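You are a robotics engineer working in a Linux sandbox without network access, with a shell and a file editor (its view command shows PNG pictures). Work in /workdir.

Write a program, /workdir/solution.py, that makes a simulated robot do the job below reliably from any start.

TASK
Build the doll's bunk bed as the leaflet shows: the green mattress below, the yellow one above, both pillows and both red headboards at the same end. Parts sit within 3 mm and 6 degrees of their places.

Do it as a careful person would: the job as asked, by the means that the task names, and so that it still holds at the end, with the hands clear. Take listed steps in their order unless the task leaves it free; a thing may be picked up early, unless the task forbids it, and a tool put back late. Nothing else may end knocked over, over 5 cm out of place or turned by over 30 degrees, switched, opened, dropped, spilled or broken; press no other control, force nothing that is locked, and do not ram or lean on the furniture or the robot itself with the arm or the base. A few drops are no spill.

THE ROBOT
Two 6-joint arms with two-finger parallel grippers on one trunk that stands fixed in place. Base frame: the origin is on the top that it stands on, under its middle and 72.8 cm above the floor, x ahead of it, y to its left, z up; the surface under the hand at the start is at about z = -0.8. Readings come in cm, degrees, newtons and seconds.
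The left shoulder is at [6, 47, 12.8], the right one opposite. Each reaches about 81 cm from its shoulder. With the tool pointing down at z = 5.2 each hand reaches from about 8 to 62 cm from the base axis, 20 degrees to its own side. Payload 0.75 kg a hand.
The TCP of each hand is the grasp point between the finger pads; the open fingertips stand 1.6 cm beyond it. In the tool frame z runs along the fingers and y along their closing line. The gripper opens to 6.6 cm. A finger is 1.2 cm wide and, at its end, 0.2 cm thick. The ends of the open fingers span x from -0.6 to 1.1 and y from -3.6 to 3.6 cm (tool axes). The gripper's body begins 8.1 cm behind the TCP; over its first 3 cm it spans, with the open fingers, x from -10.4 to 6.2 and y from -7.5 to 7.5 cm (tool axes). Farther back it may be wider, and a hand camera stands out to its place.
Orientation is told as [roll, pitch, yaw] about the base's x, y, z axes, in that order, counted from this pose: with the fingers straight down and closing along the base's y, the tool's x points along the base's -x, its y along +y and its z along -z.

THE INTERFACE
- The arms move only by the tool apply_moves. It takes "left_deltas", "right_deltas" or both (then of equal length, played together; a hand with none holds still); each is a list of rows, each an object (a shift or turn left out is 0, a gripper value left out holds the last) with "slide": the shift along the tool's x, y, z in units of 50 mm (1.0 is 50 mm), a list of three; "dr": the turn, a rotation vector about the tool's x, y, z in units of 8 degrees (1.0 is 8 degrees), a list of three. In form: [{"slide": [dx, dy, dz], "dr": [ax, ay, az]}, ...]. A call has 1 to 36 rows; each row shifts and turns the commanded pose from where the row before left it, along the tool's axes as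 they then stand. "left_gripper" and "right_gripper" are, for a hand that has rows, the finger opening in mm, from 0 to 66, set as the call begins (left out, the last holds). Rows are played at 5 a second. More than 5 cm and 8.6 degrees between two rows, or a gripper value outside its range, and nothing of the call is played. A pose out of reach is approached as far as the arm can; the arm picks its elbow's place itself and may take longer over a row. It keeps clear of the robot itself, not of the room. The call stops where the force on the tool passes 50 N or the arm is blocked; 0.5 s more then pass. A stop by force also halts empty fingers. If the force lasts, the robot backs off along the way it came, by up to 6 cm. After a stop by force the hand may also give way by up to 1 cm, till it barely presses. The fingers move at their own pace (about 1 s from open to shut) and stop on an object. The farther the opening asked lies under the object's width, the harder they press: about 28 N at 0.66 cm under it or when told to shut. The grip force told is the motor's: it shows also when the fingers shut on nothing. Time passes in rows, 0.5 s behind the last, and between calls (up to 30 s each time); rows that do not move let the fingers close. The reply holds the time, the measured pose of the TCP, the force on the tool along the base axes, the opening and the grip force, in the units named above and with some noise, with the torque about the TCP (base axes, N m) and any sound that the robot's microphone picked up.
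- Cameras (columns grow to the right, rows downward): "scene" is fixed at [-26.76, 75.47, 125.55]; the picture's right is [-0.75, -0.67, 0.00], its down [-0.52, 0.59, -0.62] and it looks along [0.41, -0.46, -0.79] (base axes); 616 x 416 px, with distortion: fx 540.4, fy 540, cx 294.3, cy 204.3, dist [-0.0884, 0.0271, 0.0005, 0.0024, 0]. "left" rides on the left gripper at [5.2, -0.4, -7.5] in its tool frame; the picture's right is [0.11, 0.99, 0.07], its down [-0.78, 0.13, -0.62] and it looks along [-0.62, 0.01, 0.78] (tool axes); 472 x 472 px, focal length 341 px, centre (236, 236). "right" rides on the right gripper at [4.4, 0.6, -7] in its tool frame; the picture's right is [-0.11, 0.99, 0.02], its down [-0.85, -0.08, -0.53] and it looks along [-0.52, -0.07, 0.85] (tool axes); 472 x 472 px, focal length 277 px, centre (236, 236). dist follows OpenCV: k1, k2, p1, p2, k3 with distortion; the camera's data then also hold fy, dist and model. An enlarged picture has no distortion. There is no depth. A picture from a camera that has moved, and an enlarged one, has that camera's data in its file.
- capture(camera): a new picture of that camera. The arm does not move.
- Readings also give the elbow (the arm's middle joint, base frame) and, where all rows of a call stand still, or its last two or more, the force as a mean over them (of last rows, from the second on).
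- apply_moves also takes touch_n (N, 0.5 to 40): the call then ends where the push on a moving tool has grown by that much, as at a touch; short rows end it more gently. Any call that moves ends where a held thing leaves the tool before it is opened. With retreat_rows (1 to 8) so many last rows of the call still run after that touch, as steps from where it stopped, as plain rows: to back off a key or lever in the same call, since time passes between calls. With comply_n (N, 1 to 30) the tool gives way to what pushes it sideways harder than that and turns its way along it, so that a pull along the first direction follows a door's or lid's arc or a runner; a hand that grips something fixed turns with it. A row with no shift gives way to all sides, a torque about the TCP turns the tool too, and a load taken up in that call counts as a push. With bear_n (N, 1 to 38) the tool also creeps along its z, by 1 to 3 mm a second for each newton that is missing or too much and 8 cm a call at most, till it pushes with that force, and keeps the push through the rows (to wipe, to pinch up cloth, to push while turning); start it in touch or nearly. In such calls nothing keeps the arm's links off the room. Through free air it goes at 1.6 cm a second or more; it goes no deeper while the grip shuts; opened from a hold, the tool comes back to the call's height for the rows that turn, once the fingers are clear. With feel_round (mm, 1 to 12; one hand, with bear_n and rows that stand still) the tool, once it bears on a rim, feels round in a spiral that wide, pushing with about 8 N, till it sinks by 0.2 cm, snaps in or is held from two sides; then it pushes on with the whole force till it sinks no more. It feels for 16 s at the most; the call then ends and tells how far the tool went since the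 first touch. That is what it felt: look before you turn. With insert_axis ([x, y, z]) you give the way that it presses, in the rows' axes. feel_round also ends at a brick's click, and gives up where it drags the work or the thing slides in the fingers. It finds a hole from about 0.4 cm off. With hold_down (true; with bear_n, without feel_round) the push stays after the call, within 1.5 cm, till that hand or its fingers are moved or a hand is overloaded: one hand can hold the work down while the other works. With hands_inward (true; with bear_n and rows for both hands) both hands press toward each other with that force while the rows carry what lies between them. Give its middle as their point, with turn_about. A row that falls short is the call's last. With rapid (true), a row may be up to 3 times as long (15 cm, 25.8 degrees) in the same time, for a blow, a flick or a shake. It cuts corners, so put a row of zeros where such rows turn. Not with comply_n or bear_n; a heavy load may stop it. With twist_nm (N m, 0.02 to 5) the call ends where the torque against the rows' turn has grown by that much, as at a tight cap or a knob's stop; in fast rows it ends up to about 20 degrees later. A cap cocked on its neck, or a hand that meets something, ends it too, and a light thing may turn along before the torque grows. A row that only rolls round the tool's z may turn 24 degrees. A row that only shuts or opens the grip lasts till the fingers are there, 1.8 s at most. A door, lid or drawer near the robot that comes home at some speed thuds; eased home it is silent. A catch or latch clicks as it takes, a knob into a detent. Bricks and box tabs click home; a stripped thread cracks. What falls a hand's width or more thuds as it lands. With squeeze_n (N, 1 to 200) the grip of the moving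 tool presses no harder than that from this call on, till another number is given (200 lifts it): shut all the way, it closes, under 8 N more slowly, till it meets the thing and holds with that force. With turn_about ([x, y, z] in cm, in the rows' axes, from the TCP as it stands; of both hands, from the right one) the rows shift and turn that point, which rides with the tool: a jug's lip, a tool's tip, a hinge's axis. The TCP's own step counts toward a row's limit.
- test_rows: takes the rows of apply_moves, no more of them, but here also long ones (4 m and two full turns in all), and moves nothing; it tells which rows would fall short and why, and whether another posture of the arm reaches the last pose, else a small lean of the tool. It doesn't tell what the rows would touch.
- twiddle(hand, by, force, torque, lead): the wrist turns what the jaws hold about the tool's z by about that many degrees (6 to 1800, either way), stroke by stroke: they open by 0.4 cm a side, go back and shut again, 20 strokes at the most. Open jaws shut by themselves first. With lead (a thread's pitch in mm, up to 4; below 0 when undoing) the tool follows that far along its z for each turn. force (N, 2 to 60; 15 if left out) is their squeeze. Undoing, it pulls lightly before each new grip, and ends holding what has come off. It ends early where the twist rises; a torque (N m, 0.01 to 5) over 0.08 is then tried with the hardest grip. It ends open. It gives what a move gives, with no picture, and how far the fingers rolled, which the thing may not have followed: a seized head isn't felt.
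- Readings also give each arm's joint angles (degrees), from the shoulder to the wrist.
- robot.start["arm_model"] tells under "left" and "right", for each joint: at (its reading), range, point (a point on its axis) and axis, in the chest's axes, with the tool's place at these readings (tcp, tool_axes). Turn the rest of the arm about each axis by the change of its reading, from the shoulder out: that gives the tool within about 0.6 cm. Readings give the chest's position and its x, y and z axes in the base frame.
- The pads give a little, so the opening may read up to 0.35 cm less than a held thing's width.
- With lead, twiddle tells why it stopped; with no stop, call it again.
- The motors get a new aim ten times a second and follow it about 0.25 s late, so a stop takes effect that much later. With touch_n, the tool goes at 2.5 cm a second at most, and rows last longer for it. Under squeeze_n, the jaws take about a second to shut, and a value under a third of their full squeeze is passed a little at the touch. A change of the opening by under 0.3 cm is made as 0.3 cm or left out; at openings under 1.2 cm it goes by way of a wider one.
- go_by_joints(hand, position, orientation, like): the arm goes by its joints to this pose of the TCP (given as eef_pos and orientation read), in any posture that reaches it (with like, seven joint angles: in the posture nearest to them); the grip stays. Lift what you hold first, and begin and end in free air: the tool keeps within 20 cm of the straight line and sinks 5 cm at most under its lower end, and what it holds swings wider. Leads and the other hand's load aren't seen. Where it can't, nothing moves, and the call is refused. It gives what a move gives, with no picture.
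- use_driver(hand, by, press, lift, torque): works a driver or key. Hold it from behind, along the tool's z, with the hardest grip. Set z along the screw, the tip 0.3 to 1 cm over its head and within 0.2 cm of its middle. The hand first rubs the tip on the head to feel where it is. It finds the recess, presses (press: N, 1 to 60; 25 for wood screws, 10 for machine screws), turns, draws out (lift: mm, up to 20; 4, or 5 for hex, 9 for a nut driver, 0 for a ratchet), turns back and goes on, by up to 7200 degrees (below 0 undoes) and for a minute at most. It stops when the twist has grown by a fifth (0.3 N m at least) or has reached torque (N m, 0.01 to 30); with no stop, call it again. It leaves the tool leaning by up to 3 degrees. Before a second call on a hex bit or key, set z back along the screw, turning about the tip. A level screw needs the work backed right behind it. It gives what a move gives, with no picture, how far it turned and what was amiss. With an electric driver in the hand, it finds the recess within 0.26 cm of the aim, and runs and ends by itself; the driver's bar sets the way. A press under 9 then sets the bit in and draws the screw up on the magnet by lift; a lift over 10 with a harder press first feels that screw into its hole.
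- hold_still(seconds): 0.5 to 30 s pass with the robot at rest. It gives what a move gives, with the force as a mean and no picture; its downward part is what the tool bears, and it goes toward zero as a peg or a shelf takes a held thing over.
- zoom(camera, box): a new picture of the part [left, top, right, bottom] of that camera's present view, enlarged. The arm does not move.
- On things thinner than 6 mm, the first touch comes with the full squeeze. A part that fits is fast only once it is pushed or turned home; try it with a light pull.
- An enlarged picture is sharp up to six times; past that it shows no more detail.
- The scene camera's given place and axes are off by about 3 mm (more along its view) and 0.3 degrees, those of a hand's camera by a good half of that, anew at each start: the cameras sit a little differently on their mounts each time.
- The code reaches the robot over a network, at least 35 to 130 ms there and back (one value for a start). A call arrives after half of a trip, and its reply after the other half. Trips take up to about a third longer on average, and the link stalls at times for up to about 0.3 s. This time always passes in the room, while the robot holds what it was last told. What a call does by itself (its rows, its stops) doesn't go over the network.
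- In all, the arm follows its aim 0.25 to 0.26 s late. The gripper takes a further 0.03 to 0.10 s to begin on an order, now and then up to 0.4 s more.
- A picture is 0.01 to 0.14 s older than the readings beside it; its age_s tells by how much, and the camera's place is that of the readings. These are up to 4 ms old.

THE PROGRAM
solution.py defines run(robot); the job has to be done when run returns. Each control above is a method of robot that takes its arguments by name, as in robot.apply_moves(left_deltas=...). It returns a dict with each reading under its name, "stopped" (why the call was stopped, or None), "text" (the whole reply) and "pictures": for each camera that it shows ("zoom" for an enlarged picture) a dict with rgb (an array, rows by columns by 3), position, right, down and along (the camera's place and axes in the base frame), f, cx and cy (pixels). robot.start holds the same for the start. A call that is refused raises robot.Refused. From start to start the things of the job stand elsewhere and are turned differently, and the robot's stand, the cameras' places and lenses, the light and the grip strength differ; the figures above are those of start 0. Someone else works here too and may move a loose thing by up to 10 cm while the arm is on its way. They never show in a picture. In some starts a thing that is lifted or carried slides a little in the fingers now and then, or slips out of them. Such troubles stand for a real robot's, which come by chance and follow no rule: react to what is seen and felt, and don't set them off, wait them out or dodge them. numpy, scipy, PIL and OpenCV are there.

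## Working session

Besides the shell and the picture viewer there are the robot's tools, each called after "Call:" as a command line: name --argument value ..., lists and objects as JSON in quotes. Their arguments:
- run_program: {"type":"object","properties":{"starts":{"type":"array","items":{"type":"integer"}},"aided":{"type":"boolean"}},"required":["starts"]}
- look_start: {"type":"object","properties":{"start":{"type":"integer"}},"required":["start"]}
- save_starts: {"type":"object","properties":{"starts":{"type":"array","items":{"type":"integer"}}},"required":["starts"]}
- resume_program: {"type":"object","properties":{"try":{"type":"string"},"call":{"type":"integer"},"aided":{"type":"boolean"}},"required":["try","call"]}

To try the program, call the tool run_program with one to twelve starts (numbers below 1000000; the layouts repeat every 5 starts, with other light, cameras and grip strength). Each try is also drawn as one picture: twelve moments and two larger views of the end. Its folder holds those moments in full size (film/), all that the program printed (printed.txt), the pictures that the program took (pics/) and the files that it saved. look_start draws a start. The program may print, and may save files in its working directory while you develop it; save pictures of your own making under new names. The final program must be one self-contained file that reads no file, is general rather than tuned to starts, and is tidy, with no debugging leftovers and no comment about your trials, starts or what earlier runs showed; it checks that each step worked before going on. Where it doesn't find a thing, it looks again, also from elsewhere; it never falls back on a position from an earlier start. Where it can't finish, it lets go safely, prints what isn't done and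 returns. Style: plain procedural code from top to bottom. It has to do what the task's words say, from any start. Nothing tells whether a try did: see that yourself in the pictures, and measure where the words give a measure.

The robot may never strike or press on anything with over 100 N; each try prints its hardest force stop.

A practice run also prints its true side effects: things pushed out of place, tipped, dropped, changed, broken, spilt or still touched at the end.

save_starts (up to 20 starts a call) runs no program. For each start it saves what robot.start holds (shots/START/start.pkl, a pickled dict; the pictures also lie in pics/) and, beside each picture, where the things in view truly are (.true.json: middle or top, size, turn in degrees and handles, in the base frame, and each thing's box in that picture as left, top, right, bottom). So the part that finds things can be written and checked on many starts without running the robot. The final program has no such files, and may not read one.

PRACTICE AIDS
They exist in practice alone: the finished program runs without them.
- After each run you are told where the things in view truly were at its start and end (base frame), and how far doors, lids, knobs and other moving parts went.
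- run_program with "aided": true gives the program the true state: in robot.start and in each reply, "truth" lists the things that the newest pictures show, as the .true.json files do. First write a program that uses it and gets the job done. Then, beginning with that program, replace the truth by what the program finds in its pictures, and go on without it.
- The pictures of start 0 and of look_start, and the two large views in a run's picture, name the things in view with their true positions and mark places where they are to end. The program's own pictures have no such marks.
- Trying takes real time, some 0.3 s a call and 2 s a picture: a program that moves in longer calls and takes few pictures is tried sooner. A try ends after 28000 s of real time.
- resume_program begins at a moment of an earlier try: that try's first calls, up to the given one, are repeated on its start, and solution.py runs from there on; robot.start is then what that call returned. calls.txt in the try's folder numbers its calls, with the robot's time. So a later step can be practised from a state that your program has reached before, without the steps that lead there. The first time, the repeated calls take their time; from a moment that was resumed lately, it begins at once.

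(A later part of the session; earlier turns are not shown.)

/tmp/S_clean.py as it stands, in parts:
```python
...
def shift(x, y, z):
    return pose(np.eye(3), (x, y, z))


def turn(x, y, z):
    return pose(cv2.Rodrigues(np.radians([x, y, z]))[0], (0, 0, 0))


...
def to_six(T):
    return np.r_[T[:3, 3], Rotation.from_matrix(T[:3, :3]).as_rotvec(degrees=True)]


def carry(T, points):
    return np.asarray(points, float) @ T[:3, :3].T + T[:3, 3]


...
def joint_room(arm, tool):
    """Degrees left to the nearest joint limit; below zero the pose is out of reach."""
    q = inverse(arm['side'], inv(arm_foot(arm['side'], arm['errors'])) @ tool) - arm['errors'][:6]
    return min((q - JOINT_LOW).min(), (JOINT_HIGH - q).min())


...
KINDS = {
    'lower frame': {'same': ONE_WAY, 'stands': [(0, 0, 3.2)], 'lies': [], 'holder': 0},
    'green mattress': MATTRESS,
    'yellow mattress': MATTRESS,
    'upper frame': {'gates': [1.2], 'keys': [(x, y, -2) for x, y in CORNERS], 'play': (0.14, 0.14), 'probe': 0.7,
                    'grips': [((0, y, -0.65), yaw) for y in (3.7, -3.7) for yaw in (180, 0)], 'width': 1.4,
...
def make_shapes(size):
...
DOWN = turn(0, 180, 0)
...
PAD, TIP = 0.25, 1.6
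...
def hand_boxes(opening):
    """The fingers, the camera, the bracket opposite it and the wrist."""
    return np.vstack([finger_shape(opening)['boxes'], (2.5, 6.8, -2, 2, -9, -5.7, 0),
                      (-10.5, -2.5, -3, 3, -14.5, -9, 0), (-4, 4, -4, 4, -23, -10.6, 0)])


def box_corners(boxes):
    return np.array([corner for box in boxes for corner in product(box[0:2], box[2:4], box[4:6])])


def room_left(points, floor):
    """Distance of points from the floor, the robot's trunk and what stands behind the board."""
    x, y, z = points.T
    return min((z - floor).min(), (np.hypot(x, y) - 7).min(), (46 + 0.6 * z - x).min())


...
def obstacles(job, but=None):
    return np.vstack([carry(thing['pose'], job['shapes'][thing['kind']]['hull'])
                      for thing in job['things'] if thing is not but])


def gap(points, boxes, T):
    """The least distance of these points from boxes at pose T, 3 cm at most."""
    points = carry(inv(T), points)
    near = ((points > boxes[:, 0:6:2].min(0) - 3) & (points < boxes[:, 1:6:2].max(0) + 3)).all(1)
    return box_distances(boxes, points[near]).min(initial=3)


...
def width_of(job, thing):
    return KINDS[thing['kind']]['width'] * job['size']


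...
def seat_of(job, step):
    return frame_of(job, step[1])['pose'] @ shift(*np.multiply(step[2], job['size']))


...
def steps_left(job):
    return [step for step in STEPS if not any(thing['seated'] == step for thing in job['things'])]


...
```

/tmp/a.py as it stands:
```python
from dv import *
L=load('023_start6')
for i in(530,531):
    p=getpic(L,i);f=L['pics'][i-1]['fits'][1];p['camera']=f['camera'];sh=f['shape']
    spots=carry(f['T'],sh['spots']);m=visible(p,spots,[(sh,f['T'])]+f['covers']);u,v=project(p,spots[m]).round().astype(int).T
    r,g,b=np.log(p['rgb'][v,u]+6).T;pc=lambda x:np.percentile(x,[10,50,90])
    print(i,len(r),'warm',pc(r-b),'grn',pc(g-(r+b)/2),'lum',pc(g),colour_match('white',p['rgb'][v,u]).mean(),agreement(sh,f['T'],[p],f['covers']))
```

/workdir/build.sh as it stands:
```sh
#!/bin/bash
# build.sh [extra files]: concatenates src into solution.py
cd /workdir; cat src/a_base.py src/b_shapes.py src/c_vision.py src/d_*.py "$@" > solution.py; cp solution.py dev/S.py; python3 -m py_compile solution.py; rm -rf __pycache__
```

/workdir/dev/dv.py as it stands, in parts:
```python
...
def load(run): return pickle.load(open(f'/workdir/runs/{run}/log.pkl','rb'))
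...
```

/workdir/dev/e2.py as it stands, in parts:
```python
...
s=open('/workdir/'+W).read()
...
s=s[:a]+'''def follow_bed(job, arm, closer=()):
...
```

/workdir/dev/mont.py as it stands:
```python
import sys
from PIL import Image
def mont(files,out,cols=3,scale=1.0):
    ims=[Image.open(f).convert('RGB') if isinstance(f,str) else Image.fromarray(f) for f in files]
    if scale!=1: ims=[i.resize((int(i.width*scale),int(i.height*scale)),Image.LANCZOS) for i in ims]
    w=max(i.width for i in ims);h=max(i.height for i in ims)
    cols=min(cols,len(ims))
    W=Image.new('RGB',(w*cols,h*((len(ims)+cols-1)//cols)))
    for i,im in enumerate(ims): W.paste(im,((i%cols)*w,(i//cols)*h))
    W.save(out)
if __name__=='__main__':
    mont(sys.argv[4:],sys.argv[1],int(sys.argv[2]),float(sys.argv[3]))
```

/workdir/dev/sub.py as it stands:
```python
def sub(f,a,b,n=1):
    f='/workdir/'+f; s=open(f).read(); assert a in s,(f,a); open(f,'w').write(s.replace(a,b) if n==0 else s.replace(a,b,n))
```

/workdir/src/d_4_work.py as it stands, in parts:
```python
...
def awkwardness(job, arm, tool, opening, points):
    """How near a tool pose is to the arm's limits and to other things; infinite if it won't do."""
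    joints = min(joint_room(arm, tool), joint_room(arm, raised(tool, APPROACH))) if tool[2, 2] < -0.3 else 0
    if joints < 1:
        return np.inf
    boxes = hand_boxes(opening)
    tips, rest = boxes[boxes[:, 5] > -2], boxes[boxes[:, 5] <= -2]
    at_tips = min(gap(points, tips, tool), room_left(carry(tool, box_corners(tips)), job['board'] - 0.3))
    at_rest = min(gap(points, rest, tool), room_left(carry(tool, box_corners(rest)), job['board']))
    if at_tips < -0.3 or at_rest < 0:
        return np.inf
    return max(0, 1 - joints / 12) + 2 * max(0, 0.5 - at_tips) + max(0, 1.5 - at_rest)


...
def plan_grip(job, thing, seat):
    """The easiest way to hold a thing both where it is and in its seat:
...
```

```bash
cd /workdir && cat dev/debug.py dev/dv.py dev/sum.py dev/res.sh dev/lg.sh; ls dev runs | head -150; cat dev/a.py
```

```text
# ---- debug hooks (dev only)
import pickle, time
np.set_printoptions(suppress=True, linewidth=200, precision=2)
_DBG = dict(n=0, log=open('log.txt', 'w'), moves=[], truth={}, t0=time.time(), job=None, pics=[])
def dbg(*a):
    a = ['[' + ' '.join('%g' % (round(float(v), 2) + 0) for v in x) + ']' if isinstance(x, np.ndarray) and x.ndim == 1 else x for x in a]
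    print(f"[{time.time()-_DBG['t0']:.0f}/{time.process_time():.0f}]", *a, file=_DBG['log'], flush=True)
def _wrap(name):
    def deco(f):
        orig = globals()[name]
        globals()[name] = lambda *a, **k: f(orig, *a, **k)
    return deco
@_wrap('make_picture')
def _(orig, shot, camera, covers=()):
    p = orig(shot, camera, covers); _DBG['n'] += 1; p['id'] = _DBG['n']
    _DBG['pics'].append(dict(id=p['id'], png=cv2.imencode('.png', shot['rgb'])[1], f=shot['f'], cx=shot['cx'], cy=shot['cy'], camera=camera.copy(), covers=list(covers), fits=[]))
    return p
@_wrap('fit')
def _(orig, shape, guess, pictures, spread, reach=0.5, covers=(), about=None):
    T, s = orig(shape, guess, pictures, spread, reach, covers, about)
    for p in pictures:
        _DBG['pics'][p['id'] - 1]['fits'].append(dict(shape=shape, guess=guess, T=T, score=s, camera=p['camera'].copy(), spread=spread, reach=reach, covers=list(covers), about=about, ids=[q['id'] for q in pictures]))
    return T, s
@_wrap('take_readings')
def _(orig, job, reply):
    _DBG['job'] = job; _DBG['reply'] = reply
    if reply.get('stopped') or 'out of reach' in reply.get('text', '') or 'sound' in reply.get('text', ''): dbg('!!', reply.get('stopped'), [l for l in reply['text'].split('\n') if not l.startswith(('left_', 'right_', 'chest', 'truth'))])
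    return orig(job, reply)
@_wrap('move')
def _(orig, job, arm, *tools, **k):
    q0 = arm['q']; r = orig(job, arm, *tools, **k); T = tool_pose(arm); tool = tools[-1]
    _DBG['moves'].append(dict(side=arm['side'], q0=q0, goals=[joints_for(arm, t) for t in tools], q=arm['q'], tool=tool, T=T, k=k))
    dbg('    move', arm['side'][0], *[t[:3, 3].round(1) for t in tools], 'miss', T[:3, 3] - tool[:3, 3], to_six(T @ inv(tool))[3:].round(1), 'F', _DBG['reply'][arm['side'] + '_wrist_force'], 't', _DBG['reply']['t'])
    return r
@_wrap('solve_errors')
def _(orig, job, s):
    r = orig(job, s); dbg('cal', r.round(1), round(job['size'], 4), to_six(job['bed'])); return r
def _dump():
    job = {k: v for k, v in _DBG['job'].items() if k != 'robot'}
    pickle.dump(dict(pics=_DBG['pics'], moves=_DBG['moves'], job=job, truth=_DBG['job']['robot'].start.get('truth'), extra=_DBG.get('extra')), open('log.pkl', 'wb'))
def _last(n): return ' '.join(f"#{p['id']}:" + ','.join('%.2f' % f['score'] for f in p['fits'][-5:]) for p in _DBG['pics'][n:])
@_wrap('spot')
def _(orig, job, arm, kind, *a, **k):
    n = _DBG['n']; m = len(job['things']); r = orig(job, arm, kind, *a, **k)
    if _DBG['n'] > n: dbg('spot', kind, _last(n), '->', *[to_six(t['pose']).round(1) for t in job['things'][m:]])
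    return r
@_wrap('plan_grip')
def _(orig, job, thing, *a, **k):
    r = orig(job, thing, *a, **k)
    dbg('plan', thing['kind'], r and (round(float(r[0]), 2), r[1]['side'], 'lean', round(float(np.degrees(np.arcsin(r[3][2, 0]))))), r and joints_for(r[1], thing['pose'] @ r[2] @ r[3]).round()); return r
@_wrap('look_closely')
def _(orig, job, arm, thing, *a, **k):
    n = _DBG['n']; T = thing['pose']; r = orig(job, arm, thing, *a, **k); dbg('  look', r, _last(n), to_six(inv(T) @ thing['pose'])); return r
@_wrap('follow_bed')
def _(orig, job, *a):
    thing = top_frame(job)[0]; n = _DBG['n']; T = thing['pose']; r = orig(job, *a); d = to_six(inv(T) @ thing['pose'])
    if not r or norm(d[:3]) > 0.05 or abs(d[5]) > .3: dbg('  bed', r, _last(n), d)
    return r
def _off(job, thing, step):
    return min((to_six(inv(seat_of(job, step)) @ thing['pose'] @ a) for a in KINDS[thing['kind']]['same']), key=lambda s: norm(s[3:]))
@_wrap('measure_grip')
def _(orig, job, arm, thing, step, **k):
    n = _DBG['n']; G = thing['grip']; r = orig(job, arm, thing, step, **k); seat = seat_of(job, step); ps = _DBG['pics'][n:]
    if not ps or not ps[0]['fits']: dbg('  meas False'); return r
    m = 5 if k else 1; sc = max(f['score'] for f in ps[0]['fits'][m:])
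    dbg('  meas', sc > .5, arm['opening'], f"#{ps[0]['id']}:{'/'.join('%d' % (100 * f['score']) for f in ps[0]['fits'][:m])},{ps[1]['fits'][0]['score']:.2f} n{len(ps[0]['fits'])-m}:{sc:.2f}", 'd', to_six(inv(thing['grip']) @ G).round(1), 'off', _off(job, thing, step), 'reg', seat[:3, :3].T @ arm['bias']); return r
@_wrap('ease_in')
def _(orig, job, arm, thing, seat, *a):
    n = len(_DBG['moves']); _DBG['ease'] = (thing, seat, []); r = orig(job, arm, thing, seat, *a)
    dbg('  ease', r, 'draws', len(_DBG['moves']) - n, *_DBG['ease'][2]); _DBG['ease'] = None; return r
@_wrap('sink')
def _(orig, job, arm, depth):
    e = _DBG.get('ease')
    if e and not e[2]: e[2].append(key_offsets(job, e[0], e[1], tool_pose(arm) @ inv(e[0]['grip'])).mean(0))
    orig(job, arm, depth)
    if e: e[2].append(key_offsets(job, e[0], e[1], tool_pose(arm) @ inv(e[0]['grip'])).mean(0))
@_wrap('set_grip')
def _(orig, job, arm, o, *a):
    r = orig(job, arm, o, *a); dbg('    grip', round(o, 2), arm['opening'], _DBG['reply'][arm['side'] + '_grasp_force']); return r
@_wrap('pick_up')
def _(orig, job, arm, thing, *a, **k):
    r = orig(job, arm, thing, *a, **k); dbg('PICK', thing['kind'], r, arm['opening']); return r
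@_wrap('sits_right')
def _(orig, job, arm, thing, step, *a, **k):
    n = _DBG['n']; r = orig(job, arm, thing, step, *a, **k); dbg('SEAT', thing['kind'], r, _last(n).split()[0], _off(job, thing, step)); return r
@_wrap('forget')
def _(orig, job, thing): dbg('FORGET', thing['kind'], thing['pose'][:3, 3]); return orig(job, thing)
@_wrap('put_back')
def _(orig, job, arm, thing): dbg('PUTBACK', thing['kind']); return orig(job, arm, thing)
class _Count:
    def __init__(self, r): self._r = r; self.n = 0
    def __getattr__(self, k):
        v = getattr(self._r, k)
        if k in ('start', 'Refused'): return v
        def f(*a, **kw):
            self.n += 1; r = v(*a, **kw)
            if r.get('truth'): _DBG.setdefault('extra', []).append((self.n, _DBG['n'] + 1, k, r['truth']))
            return r
        return f
@_wrap('try_step')
def _(orig, job, step, *a, **k):
    n = job['robot'].n; dbg('STEP', step, 'call', n)
    pickle.dump((n, {k: v for k, v in job.items() if k != 'robot'}), open(f'state{n}.pkl', 'wb'))
    if globals().get('STOP_AT') is not None and STEPS.index(step) >= STOP_AT: raise SystemExit
    return orig(job, step, *a, **k)
@_wrap('start_job')
def _(orig, robot):
    if robot.start['t'] < 5: return orig(robot)
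    import base64, zlib
    robot.n, job = pickle.loads(zlib.decompress(base64.b64decode(RESUME))); job['robot'] = robot; job['resumed'] = True
    job['shapes'] = make_shapes(job['size']); _DBG['job'] = job
    return job
@_wrap('calibrate')
def _(orig, job, *a):
    r = job.get('resumed') or orig(job, *a)
    dbg('calibrated' if r else 'CALFAIL', *[np.abs(arm['errors'] / ERROR_SPREAD).max().round(1) for arm in job['arms'].values()]); return r
@_wrap('run')
def _(orig, robot):
    try: return orig(_Count(robot))
    except SystemExit: pass
    except Exception:
        import traceback; dbg(traceback.format_exc()); print('CRASH', traceback.format_exc()[-600:])
    finally: _dump()
import sys,os,pickle,time
sys.path.insert(0,'/workdir/dev')
_src=''.join(open('/workdir/src/'+f).read() for f in sorted(os.listdir('/workdir/src')) if f.endswith('.py'))
open('/tmp/S_clean.py','w').write(_src);exec(compile(_src,'/tmp/S_clean.py','exec'))
from mont import mont
np.set_printoptions(suppress=True,linewidth=200,precision=2)
def load(run): return pickle.load(open(f'/workdir/runs/{run}/log.pkl','rb'))
def getpic(L,i):
    e=L['pics'][i-1];p=make_picture(dict(rgb=cv2.imdecode(e['png'],1),f=e['f'],cx=e['cx'],cy=e['cy']),e['camera'],e['covers']);p['raw']=cv2.imdecode(e['png'],1);p['id']=i;return p
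def dot(im,uv,c,r=12):
    for u,v in np.reshape(uv,(-1,2)): cv2.circle(im,(int(np.clip(u,-999,999)*16),int(np.clip(v,-999,999)*16)),r,c,-1,cv2.LINE_AA,4)
def drawbox(im,p,boxes,T,c=(0,255,0)):
    for b in boxes:
        P=carry(T,box_corners([b]))
        for i in range(8):
            for k in(1,2,4):
                if not i&k:
                    Q=np.linspace(P[i],P[i+k],20);Q=Q[carry(inv(p['camera']),Q)[:,2]>.5]
                    if len(Q)>1: cv2.polylines(im,[(project(p,Q)*16).astype(np.int32)],False,c,1,cv2.LINE_AA,4)
def draw(p,items,im=None,text=''):
    im=p['raw'].copy() if im is None else im
    for (sh,T,*cv),c in zip(items,[(0,255,0),(255,0,255),(0,255,255),(255,255,0)]*9): dot(im,seen_edges(sh,T,p,cv[0] if cv else [])[1],c,10)
    cv2.putText(im,f"{p['id']} {text}",(3,14),0,.5,(0,0,0),3);cv2.putText(im,f"{p['id']} {text}",(3,14),0,.5,(255,255,255));return im
def show(run,ids,cols=3,scale=1,plain=False):
    L=load(run) if isinstance(run,str) else run;ims=[]
    for i in ids:
        p=getpic(L,i);last={}
        for f in L['pics'][i-1]['fits']:
            if id(f['shape']) not in last or f['score']>=last[id(f['shape'])]['score']: last[id(f['shape'])]=f
        im=p['raw'].copy()
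        for f,c in zip(last.values(),[(0,255,0),(255,0,255),(0,255,255),(255,255,0)]*9):
            p['camera']=f['camera']
            if not plain: dot(im,seen_edges(f['shape'],f['T'],p,f['covers'])[1],c,10)
        ims.append(draw(p,[],im,' '.join(f"{f['score']:.2f}" for f in last.values())))
    mont(ims,'/workdir/pics/m.png',cols,scale)
if __name__=='__main__':
    show(sys.argv[1],[int(a) for a in sys.argv[4:]],int(sys.argv[2]),abs(float(sys.argv[3])),float(sys.argv[3])<0)
NAMES={'bed post':'post','upper bunk frame':'upper frame','bed slat':'slat','bunk ladder':'ladder','lower bunk frame':'lower frame'}
def truths(L,k):
    job=L['job'];t=[t for t in L['truth'] if t['name']=='lower bunk frame'][0]
    G=job['bed']@inv(shift(*t['centre'][:2],t['foot_top_z'][0]+3.2*job['size'])@turn(0,0,t['yaw']+180))
    return carry(G,[t_['centre'] for t_ in L['truth'] if NAMES.get(t_['name'],t_['name'])==k])
import sys,re,glob
for pat in sys.argv[1:]:
  for d in sorted(glob.glob(f'/workdir/runs/{pat}*')):
    out=[]
    for l in open(d+'/log.txt'):
        w=l.split()
        if len(w)<2: continue
        if w[1]=='STEP': out.append(' '+w[2][2:5]+w[-1]+':')
        elif w[1]=='PICK' and 'False' in l: out.append('P!')
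        elif w[1]=='ease': out.append('e' if w[2]=='True' else '.')
        elif w[1]=='SEAT' and 'False' in l: out.append('S!')
        elif w[1]=='meas' and w[2]=='False': out.append('m!')
        elif w[1]=='look' and w[2]=='False': out.append('l!')
        elif w[1]=='bed' and w[2]=='False': out.append('b!')
        elif w[1]=='!!': out.append('<drop>' if 'left the tool' in l else '<reach>' if 'out of reach' in l else '<snd>' if w[2]=='None' else '<stop>')
        elif w[1].isupper() and w[1] not in('PICK','SEAT'): out.append('<'+w[1]+'>')
        elif 'Traceback' in l: out.append('CRASH')
    print(d.split('/')[-1],w[0],''.join(out))
#!/bin/bash
# res.sh RUN CALL [STOP_AT]: builds a debug program that resumes from that state
cd /workdir; python3 -c "
import base64,zlib
print('RESUME =',repr(base64.b64encode(zlib.compress(open('runs/$1/state$2.pkl','rb').read()))))
print('STOP_AT = ${3:-None}')" > /tmp/resume.py; ./build.sh dev/debug.py /tmp/resume.py
#!/bin/bash
# lg.sh RUN from-pattern : log without moves
sed -n "/${2:-STEP}/,\$p" /workdir/runs/$1/log.txt | grep -v "   move\|   grip\|plan" | cut -d' ' -f2- | cut -c1-${3:-170}
dev:
S.py
a.py
an_fine.py
ba.py
cal.pkl
cal1.py
cal2.pkl
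cal2.py
cal3.pkl
col1.py
col2.py
col3.py
col4.py
crop.py
debug.py
dv.py
e1.py
e2.py
exp1.py
exp_fine.py
fr1.py
fr2.py
fr3.py
fr4.py
fr5.py
geo1.py
geo2.py
geo3.py
geo4.py
geo5.py
kin.py
lg.sh
lib0.py
mont.py
mounts.py
plot.py
res.sh
sub.py
sum.py
t1.py
t2.py
t3.py
t4.py
tfind.py
tune.py
v0.py
views.pkl
views2.pkl

runs:
002_start1
003_start1
004_start2
004_start3
004_start5
005_start2
005_start8
006_start2
007_start2
008_start10
008_start12
008_start9
009_start1
009_start2
009_start4
011_start1
011_start2
012_start1
012_start2
013_start1
013_start2
014_start1
014_start2
015_start1
015_start2
016_start1
016_start2
017_start1
017_start2
018_start1
019_start1
020_start3
021_start3
022_start3
023_start0
023_start3
023_start4
023_start6
024_start10
024_start3
024_start6
024_start7
024_start8
024_start9
from dv import *
ims=[]
for run,i in(('024_start10',299),('024_start6',200),('024_start9',208),('024_start6',196)):
    L=load(run);p=getpic(L,i);im=p['raw'].copy()
    for sh,T in p['covers']:
        if (norm((T-p['camera'])[:3,3])>15)==(i in(299,200)): drawbox(im,p,sh['boxes'][:12],T)
    ims+= [im]
mont(ims,'/workdir/pics/m.png',2,1.6)
```

```bash
cd /workdir/dev && cat > a.py <<'E'
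from dv import *
import glob
for run in ('024_start8','024_start9','024_start10'):
  for f in sorted(glob.glob(f'/workdir/runs/{run}/state*.pkl'),key=lambda s:int(s.split('state')[-1][:-4])):
    n,job=pickle.load(open(f,'rb')); job['shapes']=make_shapes(job['size'])
    st=steps_left(job)[0]
    if st[0]!='slat' or st[2][0]!=5: continue
    thing=[t for t in job['things'] if t['kind']=='slat' and not t['seated']][0]
    kind=KINDS['slat'];seat=seat_of(job,st);points=obstacles(job,thing);width=width_of(job,thing)
    for arm in job['arms'].values():
      for lean in (-25,-15,-5,5):
        grip = (shift(*np.multiply((0,0,.05), job['size'])) @ turn(0, 0, 90) @ DOWN @ turn(0, lean, 0) @ shift(-PAD, 0, kind['bite'] - TIP))
        for same in kind['same']:
          tool=seat@same@grip;b=hand_boxes(width+.5)
          if joint_room(arm,tool)>0: print(run,arm['side'],lean,round(joint_room(arm,tool)),np.array([gap(points,b[i:i+1],tool) for i in range(len(b))]))
    break
E
python3 a.py
```

```text
024_start8 left -25 27 [ 1.45  0.87  1.14  0.6   0.91  0.3   0.75  0.23  0.84 -0.15  1.34 -0.17  2.15  0.73  3.    3.    3.    3.  ]
024_start8 left -25 50 [ 0.87  1.45  0.6   1.14  0.3   0.91  0.23  0.75 -0.15  0.84 -0.17  1.34  0.73  2.15  3.    3.    3.    3.  ]
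024_start8 left -15 34 [ 1.45  0.87  1.24  0.6   1.16  0.32  1.12  0.23  1.41 -0.15  1.96 -0.16  2.66  0.74  3.    3.    3.    3.  ]
024_start8 left -15 51 [ 0.87  1.45  0.6   1.24  0.32  1.16  0.23  1.12 -0.15  1.41 -0.16  1.96  0.74  2.66  3.    3.    3.    3.  ]
024_start8 left -5 41 [ 1.47  0.87  1.31  0.6   1.44  0.45  1.53  0.23  1.98 -0.15  2.6  -0.09  3.    0.81  3.    3.    3.    3.  ]
024_start8 left -5 47 [ 0.87  1.47  0.6   1.31  0.45  1.44  0.23  1.53 -0.15  1.98 -0.09  2.6   0.81  3.    3.    3.    3.    3.  ]
024_start8 left 5 47 [ 1.47  0.87  1.31  0.6   1.44  0.45  1.53  0.23  1.98 -0.15  2.6  -0.09  3.    0.81  3.    3.    3.    3.  ]
024_start8 left 5 41 [ 0.87  1.47  0.6   1.31  0.45  1.44  0.23  1.53 -0.15  1.98 -0.09  2.6   0.81  3.    3.    3.    3.    3.  ]
024_start8 right -25 23 [ 0.87  1.45  0.6   1.14  0.3   0.91  0.23  0.75 -0.15  0.84 -0.17  1.34  0.73  2.15  3.    3.    3.    3.  ]
024_start8 right -15 18 [ 0.87  1.45  0.6   1.24  0.32  1.16  0.23  1.12 -0.15  1.41 -0.16  1.96  0.74  2.66  3.    3.    3.    3.  ]
024_start8 right -5 7 [ 1.47  0.87  1.31  0.6   1.44  0.45  1.53  0.23  1.98 -0.15  2.6  -0.09  3.    0.81  3.    3.    3.    3.  ]
024_start8 right -5 13 [ 0.87  1.47  0.6   1.31  0.45  1.44  0.23  1.53 -0.15  1.98 -0.09  2.6   0.81  3.    3.    3.    3.    3.  ]
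024_start8 right 5 13 [ 1.47  0.87  1.31  0.6   1.44  0.45  1.53  0.23  1.98 -0.15  2.6  -0.09  3.    0.81  3.    3.    3.    3.  ]
024_start8 right 5 6 [ 0.87  1.47  0.6   1.31  0.45  1.44  0.23  1.53 -0.15  1.98 -0.09  2.6   0.81  3.    3.    3.    3.    3.  ]
024_start9 left -25 26 [ 1.49  0.89  1.18  0.63  0.95  0.32  0.79  0.27  0.87 -0.12  1.32 -0.24  2.11  0.66  3.    3.    3.    3.  ]
024_start9 left -25 50 [ 0.89  1.49  0.63  1.18  0.32  0.95  0.27  0.79 -0.12  0.87 -0.24  1.32  0.66  2.11  3.    3.    3.    3.  ]
024_start9 left -15 34 [ 1.49  0.89  1.28  0.63  1.19  0.36  1.16  0.27  1.44 -0.12  1.96 -0.23  2.63  0.67  3.    3.    3.    3.  ]
024_start9 left -15 51 [ 0.89  1.49  0.63  1.28  0.36  1.19  0.27  1.16 -0.12  1.44 -0.23  1.96  0.67  2.63  3.    3.    3.    3.  ]
024_start9 left -5 40 [ 1.51  0.89  1.35  0.63  1.47  0.46  1.56  0.27  2.01 -0.12  2.6  -0.16  3.    0.74  3.    3.    3.    3.  ]
024_start9 left -5 46 [ 0.89  1.51  0.63  1.35  0.46  1.47  0.27  1.56 -0.12  2.01 -0.16  2.6   0.74  3.    3.    3.    3.    3.  ]
024_start9 left 5 47 [ 1.51  0.89  1.35  0.63  1.47  0.46  1.56  0.27  2.01 -0.12  2.6  -0.16  3.    0.74  3.    3.    3.    3.  ]
024_start9 left 5 40 [ 0.89  1.51  0.63  1.35  0.46  1.47  0.27  1.56 -0.12  2.01 -0.16  2.6   0.74  3.    3.    3.    3.    3.  ]
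024_start9 right -25 12 [ 0.89  1.49  0.63  1.18  0.32  0.95  0.27  0.79 -0.12  0.87 -0.24  1.32  0.66  2.11  3.    3.    3.    3.  ]
024_start9 right -15 2 [ 0.89  1.49  0.63  1.28  0.36  1.19  0.27  1.16 -0.12  1.44 -0.23  1.96  0.67  2.63  3.    3.    3.    3.  ]
024_start10 left -25 33 [ 1.44  0.86  1.14  0.6   0.91  0.29  0.74  0.23  0.84 -0.15  1.35 -0.17  2.15  0.73  3.    3.    3.    3.  ]
024_start10 left -25 51 [ 0.86  1.44  0.6   1.14  0.29  0.91  0.23  0.74 -0.15  0.84 -0.17  1.35  0.73  2.15  3.    3.    3.    3.  ]
024_start10 left -15 39 [ 1.44  0.86  1.24  0.6   1.16  0.32  1.12  0.23  1.4  -0.15  1.96 -0.15  2.66  0.75  3.    3.    3.    3.  ]
024_start10 left -15 51 [ 0.86  1.44  0.6   1.24  0.32  1.16  0.23  1.12 -0.15  1.4  -0.15  1.96  0.75  2.66  3.    3.    3.    3.  ]
024_start10 left -5 44 [ 1.47  0.86  1.31  0.6   1.44  0.45  1.53  0.23  1.98 -0.15  2.6  -0.08  3.    0.82  3.    3.    3.    3.  ]
024_start10 left -5 49 [ 0.86  1.47  0.6   1.31  0.45  1.44  0.23  1.53 -0.15  1.98 -0.08  2.6   0.82  3.    3.    3.    3.    3.  ]
024_start10 left 5 49 [ 1.47  0.86  1.31  0.6   1.44  0.45  1.53  0.23  1.98 -0.15  2.6  -0.08  3.    0.82  3.    3.    3.    3.  ]
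024_start10 left 5 44 [ 0.86  1.47  0.6   1.31  0.45  1.44  0.23  1.53 -0.15  1.98 -0.08  2.6   0.82  3.    3.    3.    3.    3.  ]
024_start10 right -25 22 [ 0.86  1.44  0.6   1.14  0.29  0.91  0.23  0.74 -0.15  0.84 -0.17  1.35  0.73  2.15  3.    3.    3.    3.  ]
024_start10 right -15 13 [ 0.86  1.44  0.6   1.24  0.32  1.16  0.23  1.12 -0.15  1.4  -0.15  1.96  0.75  2.66  3.    3.    3.    3.  ]
024_start10 right 5 1 [ 1.47  0.86  1.31  0.6   1.44  0.45  1.53  0.23  1.98 -0.15  2.6  -0.08  3.    0.82  3.    3.    3.    3.  ]
```

```bash
cd /workdir/dev && cat sub.py && cat > e3.py <<'E'
from sub import sub
sub('src/d_4_work.py',"""room_left(carry(tool, box_corners(rest)), job['board']))
    if at_tips < -0.3 or at_rest < 0:""","""room_left(carry(tool, box_corners(rest)), job['board']) - 0.3)
    if min(at_tips, at_rest) < -0.3:""")
E
python3 e3.py
cat > a.py <<'E'
from dv import *
import glob
for run in ('024_start8','024_start9','024_start10','023_start0','023_start4','023_start6','024_start7'):
  seen=set();out=[]
  for f in sorted(glob.glob(f'/workdir/runs/{run}/state*.pkl'),key=lambda s:int(s.split('state')[-1][:-4])):
    n,job=pickle.load(open(f,'rb')); job['shapes']=make_shapes(job['size'])
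    try: st=steps_left(job)[0]
    except Exception as e: continue
    if st in seen: continue
    seen.add(st)
    th=[t for t in job['things'] if t['kind']==st[0] and not t['seated']]
    try: ps=[p for t in th if (p:=plan_grip(job,t,seat_of(job,st)))]
    except Exception as e: out.append(repr(e));continue
    if not ps: out.append(st[0][:4]+':NONE%d'%len(th));continue
    p=min(ps,key=lambda p:p[0])
    out.append(f"{st[0][:4]}:{p[0]:.1f}{p[1]['side'][0]}{round(float(np.degrees(np.arcsin(p[3][2,0]))))}")
  print(run,round(job['size'],3),*out)
E
time python3 a.py
```

```text
def sub(f,a,b,n=1):
    f='/workdir/'+f; s=open(f).read(); assert a in s,(f,a); open(f,'w').write(s.replace(a,b) if n==0 else s.replace(a,b,n))
024_start8 0.939 gree:0.6l-5 post:0.4l-10 post:0.1l-5 post:0.1l-5 post:0.1l-5 uppe:0.8l-5 slat:3.9r-15 slat:0.2r-5 slat:2.1r-5 yell:1.2r-5 guar:0.3r-5 ladd:1.4r-5
024_start9 0.956 gree:0.6l-5 post:0.2l-5 post:0.1l-5 post:0.1l-5 post:0.0l-5 uppe:0.8l-5 slat:5.3r-25 slat:0.5r-5 slat:1.7r-5 yell:1.2r-5 guar:0.6r-10 ladd:1.3r-5
024_start10 0.938 gree:0.6l-5 post:0.2l-10 post:0.1l-5 post:0.1l-5 post:0.1l-5 uppe:0.2l-5 slat:4.3r-20 slat:0.3r-5 slat:1.3r-5 yell:1.3r-5 guar:0.3r-5 ladd:1.4r-5
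023_start0 0.937 gree:NONE0 post:0.3l-10 post:0.1l-5 post:0.1l-5 post:0.1l-5 uppe:0.2l-5 slat:4.3r-20 slat:0.2r-5 slat:2.0r-5 yell:1.3r-5 guar:0.3r-5 ladd:1.4r-5
023_start4 0.958 gree:NONE0 post:0.3l-5 post:0.2l-5 post:0.1l-5 post:0.1l-5 uppe:0.8l-5 slat:5.1r-25 slat:0.4r-5 slat:1.9r-5 yell:1.2r-5 guar:0.5r-10 ladd:1.3r-5
023_start6 0.962 gree:NONE0 post:0.6l-15 post:0.3l-10 post:0.1l-5 post:0.1l-5 uppe:0.8l-5 slat:3.1r-5 slat:0.2r-5 slat:2.7r-15 yell:1.1r-5 guar:0.2r-5 ladd:1.4r-5
024_start7 0.98 gree:0.7l-5 post:0.4l-10 post:0.2l-5 post:0.2l-5 post:0.1l-5 uppe:0.8l-5 slat:NONE3 slat:0.2r-5 slat:1.8r-5 yell:NONE0
real	1m15.107s
user	1m14.165s
sys	0m0.119s
```

```bash
cd /workdir/dev && cat > a.py <<'E'
from dv import *
import glob
for run in ('024_start7',):
  for f in sorted(glob.glob(f'/workdir/runs/{run}/state*.pkl'),key=lambda s:int(s.split('state')[-1][:-4])):
    n,job=pickle.load(open(f,'rb')); job['shapes']=make_shapes(job['size'])
    st=steps_left(job)[0]
    if st[0]!='slat' or st[2][0]!=5: continue
    print(to_six(job['bed']))
    thing=[t for t in job['things'] if t['kind']=='slat' and not t['seated']][0]
    kind=KINDS['slat'];seat=seat_of(job,st);points=obstacles(job,thing);width=width_of(job,thing)
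    for arm in job['arms'].values():
      for lean in (-35,-25,-15,-5,5):
        grip = (shift(*np.multiply((0,0,.05), job['size'])) @ turn(0, 0, 90) @ DOWN @ turn(0, lean, 0) @ shift(-PAD, 0, kind['bite'] - TIP))
        for same in kind['same']:
          tool=seat@same@grip;b=hand_boxes(width+.5)
          if joint_room(arm,tool)>0: print(run,arm['side'],lean,round(joint_room(arm,tool)),[round(joint_room(arm,thing['pose']@s@grip)) for s in kind['same']],np.array([gap(points,b[i:i+1],tool) for i in range(12)]))
    break
E
python3 a.py
```

```text
[24.81  1.47  3.48  0.17  0.16 89.89]
024_start7 left -35 17 [-17, -17] [ 1.55  0.93  1.08  0.67  0.8   0.36  0.49  0.13  0.43 -0.07  0.71 -0.31]
024_start7 left -35 52 [-17, -17] [ 0.93  1.55  0.67  1.08  0.36  0.8   0.13  0.49 -0.07  0.43 -0.31  0.71]
024_start7 left -25 24 [-17, -17] [ 1.54  0.93  1.24  0.67  1.    0.36  0.84  0.31  0.93 -0.07  1.3  -0.34]
024_start7 left -25 51 [-17, -17] [ 0.93  1.54  0.67  1.24  0.36  1.    0.31  0.84 -0.07  0.93 -0.34  1.3 ]
024_start7 left -15 31 [-17, -17] [ 1.54  0.93  1.34  0.67  1.24  0.41  1.2   0.31  1.48 -0.07  1.95 -0.32]
024_start7 left -15 48 [-17, -17] [ 0.93  1.54  0.67  1.34  0.41  1.24  0.31  1.2  -0.07  1.48 -0.32  1.95]
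024_start7 left -5 38 [-17, -17] [ 1.56  0.93  1.41  0.67  1.51  0.47  1.61  0.31  2.05 -0.07  2.61 -0.25]
024_start7 left -5 44 [-17, -17] [ 0.93  1.56  0.67  1.41  0.47  1.51  0.31  1.61 -0.07  2.05 -0.25  2.61]
024_start7 left 5 44 [-17, -17] [ 1.56  0.93  1.41  0.67  1.51  0.47  1.61  0.31  2.05 -0.07  2.61 -0.25]
024_start7 left 5 38 [-17, -17] [ 0.93  1.56  0.67  1.41  0.47  1.51  0.31  1.61 -0.07  2.05 -0.25  2.61]
024_start7 right -35 26 [-4, -4] [ 0.93  1.55  0.67  1.08  0.36  0.8   0.13  0.49 -0.07  0.43 -0.31  0.71]
024_start7 right -25 20 [-3, 4] [ 0.93  1.54  0.67  1.24  0.36  1.    0.31  0.84 -0.07  0.93 -0.34  1.3 ]
024_start7 right -15 13 [-2, 16] [ 0.93  1.54  0.67  1.34  0.41  1.24  0.31  1.2  -0.07  1.48 -0.32  1.95]
024_start7 right -5 4 [0, 29] [ 0.93  1.56  0.67  1.41  0.47  1.51  0.31  1.61 -0.07  2.05 -0.25  2.61]
024_start7 right 5 5 [4, 40] [ 1.56  0.93  1.41  0.67  1.51  0.47  1.61  0.31  2.05 -0.07  2.61 -0.25]
```

```bash
cd /workdir/dev && cat > e3.py <<'E'
from sub import sub
sub('src/d_4_work.py',"""room_left(carry(tool, box_corners(rest)), job['board']) - 0.3)
    if min(at_tips, at_rest) < -0.3:""","""room_left(carry(tool, box_corners(rest)), job['board']) - 0.5)
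    if at_tips < -0.3 or at_rest < -0.5:""")
E
python3 e3.py; cd .. && ./build.sh dev/debug.py && cp -r src /tmp/src_025
```

```text
(no output)
```

Call:
run_program --starts '[3,6,7,10]'

```text
start 3: the program ran to its end; ended at 1018 s after 648 calls; force stops 0; side effects: none; picture: runs/025_start3/film.png
truly, at the start (base frame, cm): bed post middle [40.6, 27.5, 5.7], turned 180.0 degrees; bed post middle [40.3, 23.8, 5.7], turned 103.0 degrees; bed post middle [40.1, 20.0, 5.7], turned -134.0 degrees; bed post middle [39.9, 16.2, 5.7], turned -3.0 degrees; upper bunk frame middle [33.2, 21.2, 3.0], turned 93.0 degrees; bed slat middle [18.7, -14.7, 1.8], turned 87.0 degrees; bed slat middle [18.4, -19.4, 1.8], turned -93.0 degrees; bed slat middle [16.8, -24.6, 1.8], turned -82.0 degrees; green mattress middle [20.4, 23.0, 2.0], turned -93.0 degrees; yellow mattress middle [21.0, -32.3, 2.0], turned -3.0 degrees; guard rail middle [31.7, -18.8, 3.0], turned 87.0 degrees; bunk ladder middle [31.9, -30.6, 7.8], turned -93.0 degrees; lower bunk frame middle [22.9, 0.7, 3.6], turned -93.0 degrees; blue work board middle [30.0, 0.3, 1.4], turned -93.0 degrees; leaflet middle [58.9, 37.1, 13.2], turned -93.0 degrees; toy crane jib middle [72.2, -4.5, 14.4], turned to 0.0 degrees (shut 0.0, open 90.0)
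truly, at the end (base frame, cm): bed post middle [26.1, -7.5, 7.2], turned 138.0 degrees; bed post middle [19.1, -7.1, 7.2], turned 64.0 degrees; bed post middle [27.0, 8.0, 7.2], turned -148.0 degrees; bed post middle [20.0, 8.4, 7.2], turned -37.0 degrees; upper bunk frame middle [23.1, 0.5, 12.8], turned -93.0 degrees; green mattress middle [23.1, 0.3, 4.3], turned -93.0 degrees; yellow mattress middle [23.1, 0.3, 13.0], turned -94.0 degrees; guard rail middle [19.7, 3.2, 13.2], turned 86.0 degrees; bunk ladder middle [18.9, -3.6, 7.8], turned -93.0 degrees; lower bunk frame middle [23.0, 0.4, 3.6], turned -93.0 degrees; blue work board middle [30.0, 0.0, 1.4], turned -93.0 degrees
truly, parts that move: toy crane jib turns from 0 (shut) to 90 (open) degrees: 0 at the start, 0 to 0 on the way, 0 at the end; toy crane skip slides from 0 (shut) to 150 (open) mm: -0 at the start, -0 to -0 on the way, -0 at the end

start 6: the program ran to its end; ended at 865 s after 571 calls; force stops 0; side effects: none; picture: runs/025_start6/film.png
truly, at the start (base frame, cm): bed post middle [42.7, 25.9, 5.2], turned -1.0 degrees; bed post middle [42.4, 22.1, 5.2], turned 104.0 degrees; bed post middle [42.1, 18.2, 5.2], turned -67.0 degrees; bed post middle [41.8, 14.4, 5.2], turned -43.0 degrees; upper bunk frame middle [33.8, 21.0, 2.5], turned 84.0 degrees; bed slat middle [19.5, -16.7, 1.3], turned -95.0 degrees; bed slat middle [19.1, -21.5, 1.3], turned 85.0 degrees; bed slat middle [18.7, -26.3, 1.3], turned 85.0 degrees; green mattress middle [22.1, 21.8, 1.5], turned -95.0 degrees; yellow mattress middle [21.5, -34.8, 1.5], turned -5.0 degrees; guard rail middle [32.7, -21.2, 2.5], turned 85.0 degrees; bunk ladder middle [32.7, -33.3, 7.4], turned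 -95.0 degrees; lower bunk frame middle [24.1, -1.1, 3.1], turned -95.0 degrees; blue work board middle [31.4, -1.7, 0.8], turned -95.0 degrees; leaflet middle [61.0, 34.6, 12.6], turned -95.0 degrees
truly, at the end (base frame, cm): bed post middle [26.6, -9.1, 6.8], turned -35.0 degrees; bed post middle [19.5, -8.5, 6.8], turned 67.0 degrees; bed post middle [28.0, 6.6, 6.8], turned -77.0 degrees; bed post middle [20.9, 7.3, 6.8], turned -76.0 degrees; upper bunk frame middle [23.7, -0.9, 12.6], turned -95.0 degrees; green mattress middle [23.9, -1.2, 3.8], turned -95.0 degrees; yellow mattress middle [23.8, -1.0, 12.7], turned -95.0 degrees; guard rail middle [20.4, 1.9, 12.9], turned 85.0 degrees; bunk ladder middle [19.4, -4.9, 7.4], turned -95.0 degrees; lower bunk frame middle [23.7, -1.0, 3.1], turned -95.0 degrees; blue work board middle [31.4, -1.7, 0.8], turned -95.0 degrees
truly, parts that move: toy crane skip slides from 0 (shut) to 150 (open) mm: -0 at the start, -0 to -0 on the way, -0 at the end

start 7: the program ran to its end; ended at 880 s after 556 calls; force stops 0; side effects: none; picture: runs/025_start7/film.png
truly, at the start (base frame, cm): bed post middle [41.7, 30.2, 5.5], turned -162.0 degrees; bed post middle [41.7, 26.3, 5.5], turned 8.0 degrees; bed post middle [41.7, 22.4, 5.5], turned 38.0 degrees; bed post middle [41.7, 18.5, 5.5], turned -100.0 degrees; upper bunk frame middle [33.2, 25.0, 2.8], turned 82.0 degrees; bed slat middle [21.5, -14.9, 1.5], turned 90.0 degrees; bed slat middle [21.5, -19.8, 1.5], turned 139.0 degrees; bed slat middle [21.5, -24.7, 1.5], turned -90.0 degrees; green mattress middle [21.1, 24.4, 1.7], turned -90.0 degrees; yellow mattress middle [24.9, -33.0, 1.7], turned 0.0 degrees; guard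 rail middle [35.3, -18.3, 2.8], turned 91.0 degrees; bunk ladder middle [36.1, -30.6, 7.7], turned -90.0 degrees; lower bunk frame middle [25.0, 1.3, 3.4], turned -90.0 degrees; blue work board middle [32.3, 1.3, 1.0], turned -90.0 degrees; leaflet middle [59.1, 39.8, 12.8], turned -90.0 degrees
truly, at the end (base frame, cm): bed post middle [28.6, -6.6, 7.1], turned 157.0 degrees; bed post middle [21.4, -6.6, 7.1], turned -45.0 degrees; bed post middle [28.6, 9.5, 7.1], turned 59.0 degrees; bed post middle [21.3, 9.5, 7.1], turned -131.0 degrees; upper bunk frame middle [25.0, 1.5, 13.0], turned -90.0 degrees; green mattress middle [25.0, 1.2, 4.1], turned -90.0 degrees; yellow mattress middle [24.9, 1.6, 13.1], turned -90.0 degrees; guard rail middle [21.4, 4.1, 13.4], turned 90.0 degrees; bunk ladder middle [21.0, -3.0, 7.7], turned -90.0 degrees; lower bunk frame middle [25.0, 1.4, 3.4], turned -90.0 degrees; blue work board middle [32.3, 1.3, 1.0], turned -90.0 degrees

start 10: the program ran to its end; ended at 965 s after 671 calls; force stops 0; side effects: none; picture: runs/025_start10/film.png
truly, at the start (base frame, cm): bed post middle [39.1, 31.5, 4.9], turned 72.0 degrees; bed post middle [39.4, 27.8, 4.9], turned 76.0 degrees; bed post middle [39.8, 24.1, 4.9], turned 6.0 degrees; bed post middle [40.1, 20.3, 4.9], turned -174.0 degrees; upper bunk frame middle [30.9, 23.9, 2.3], turned -95.0 degrees; bed slat middle [23.9, -13.3, 1.1], turned 90.0 degrees; bed slat middle [24.3, -17.9, 1.1], turned -55.0 degrees; bed slat middle [24.8, -22.6, 1.1], turned -85.0 degrees; green mattress middle [20.0, 24.1, 1.3], turned -85.0 degrees; yellow mattress middle [28.8, -30.3, 1.3], turned 5.0 degrees; guard rail middle [37.3, -15.3, 2.3],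 turned 95.0 degrees; bunk ladder middle [39.3, -26.9, 7.0], turned -85.0 degrees; lower bunk frame middle [25.8, 2.5, 2.9], turned -85.0 degrees; blue work board middle [32.8, 3.1, 0.6], turned -85.0 degrees; leaflet middle [55.8, 43.9, 12.5], turned -85.0 degrees
truly, at the end (base frame, cm): bed post middle [29.9, -4.8, 6.4], turned 28.0 degrees; bed post middle [22.9, -5.5, 6.4], turned 30.0 degrees; bed post middle [28.4, 10.5, 6.4], turned -19.0 degrees; bed post middle [21.4, 9.9, 6.4], turned 162.0 degrees; upper bunk frame middle [25.7, 2.6, 12.1], turned -85.0 degrees; green mattress middle [25.7, 2.5, 3.6], turned -84.0 degrees; yellow mattress middle [25.8, 2.6, 12.2], turned -84.0 degrees; guard rail middle [22.0, 4.7, 12.4], turned 95.0 degrees; bunk ladder middle [22.2, -2.0, 7.0], turned -84.0 degrees; lower bunk frame middle [25.7, 2.5, 2.9], turned -84.0 degrees; blue work board middle [32.8, 3.1, 0.6], turned -85.0 degrees
truly, parts that move: toy crane skip slides from 0 (shut) to 150 (open) mm: -0 at the start, -0 to -0 on the way, -0 at the end
```

```bash
cd /workdir; python3 dev/sum.py 025; ls runs/025_start6 | head -30; cat runs/025_start6/printed.txt
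```

```text
025_start10 [1257/109]  gre73:<drop>e pos102:e pos136:e pos169:e pos202:e upp234:e sla266:..e sla325:e sla363:.e yel408:<drop>e gua438:...............e lad638:e
025_start3 [1293/111]  gre84:<drop>e pos115:ee pos167:e pos200:e pos236:e upp270:e sla307:...e sla386:.e sla435:..m!<PUTBACK> sla486:P! sla500:e yel537:<drop>e gua568:.e lad611:e
025_start6 [1133/98]  gre70:e pos103:e pos138:e pos175:e pos208:e upp243:e sla277:e sla315:..e sla374:...e.e yel474:e gua501:e lad535:e
025_start7 [1059/109] <CALFAIL> gre106:<drop>e pos136:e pos174:e pos210:e pos242:e upp276:ee sla323:e.e sla384:e sla422:e yel456:<drop>e gua486:e lad521:e
calls.txt
film
film.png
log.pkl
log.txt
pics
printed.txt
solution.py
state103.pkl
state138.pkl
state175.pkl
state208.pkl
state243.pkl
state277.pkl
state315.pkl
state374.pkl
state474.pkl
state501.pkl
state535.pkl
state70.pkl
```

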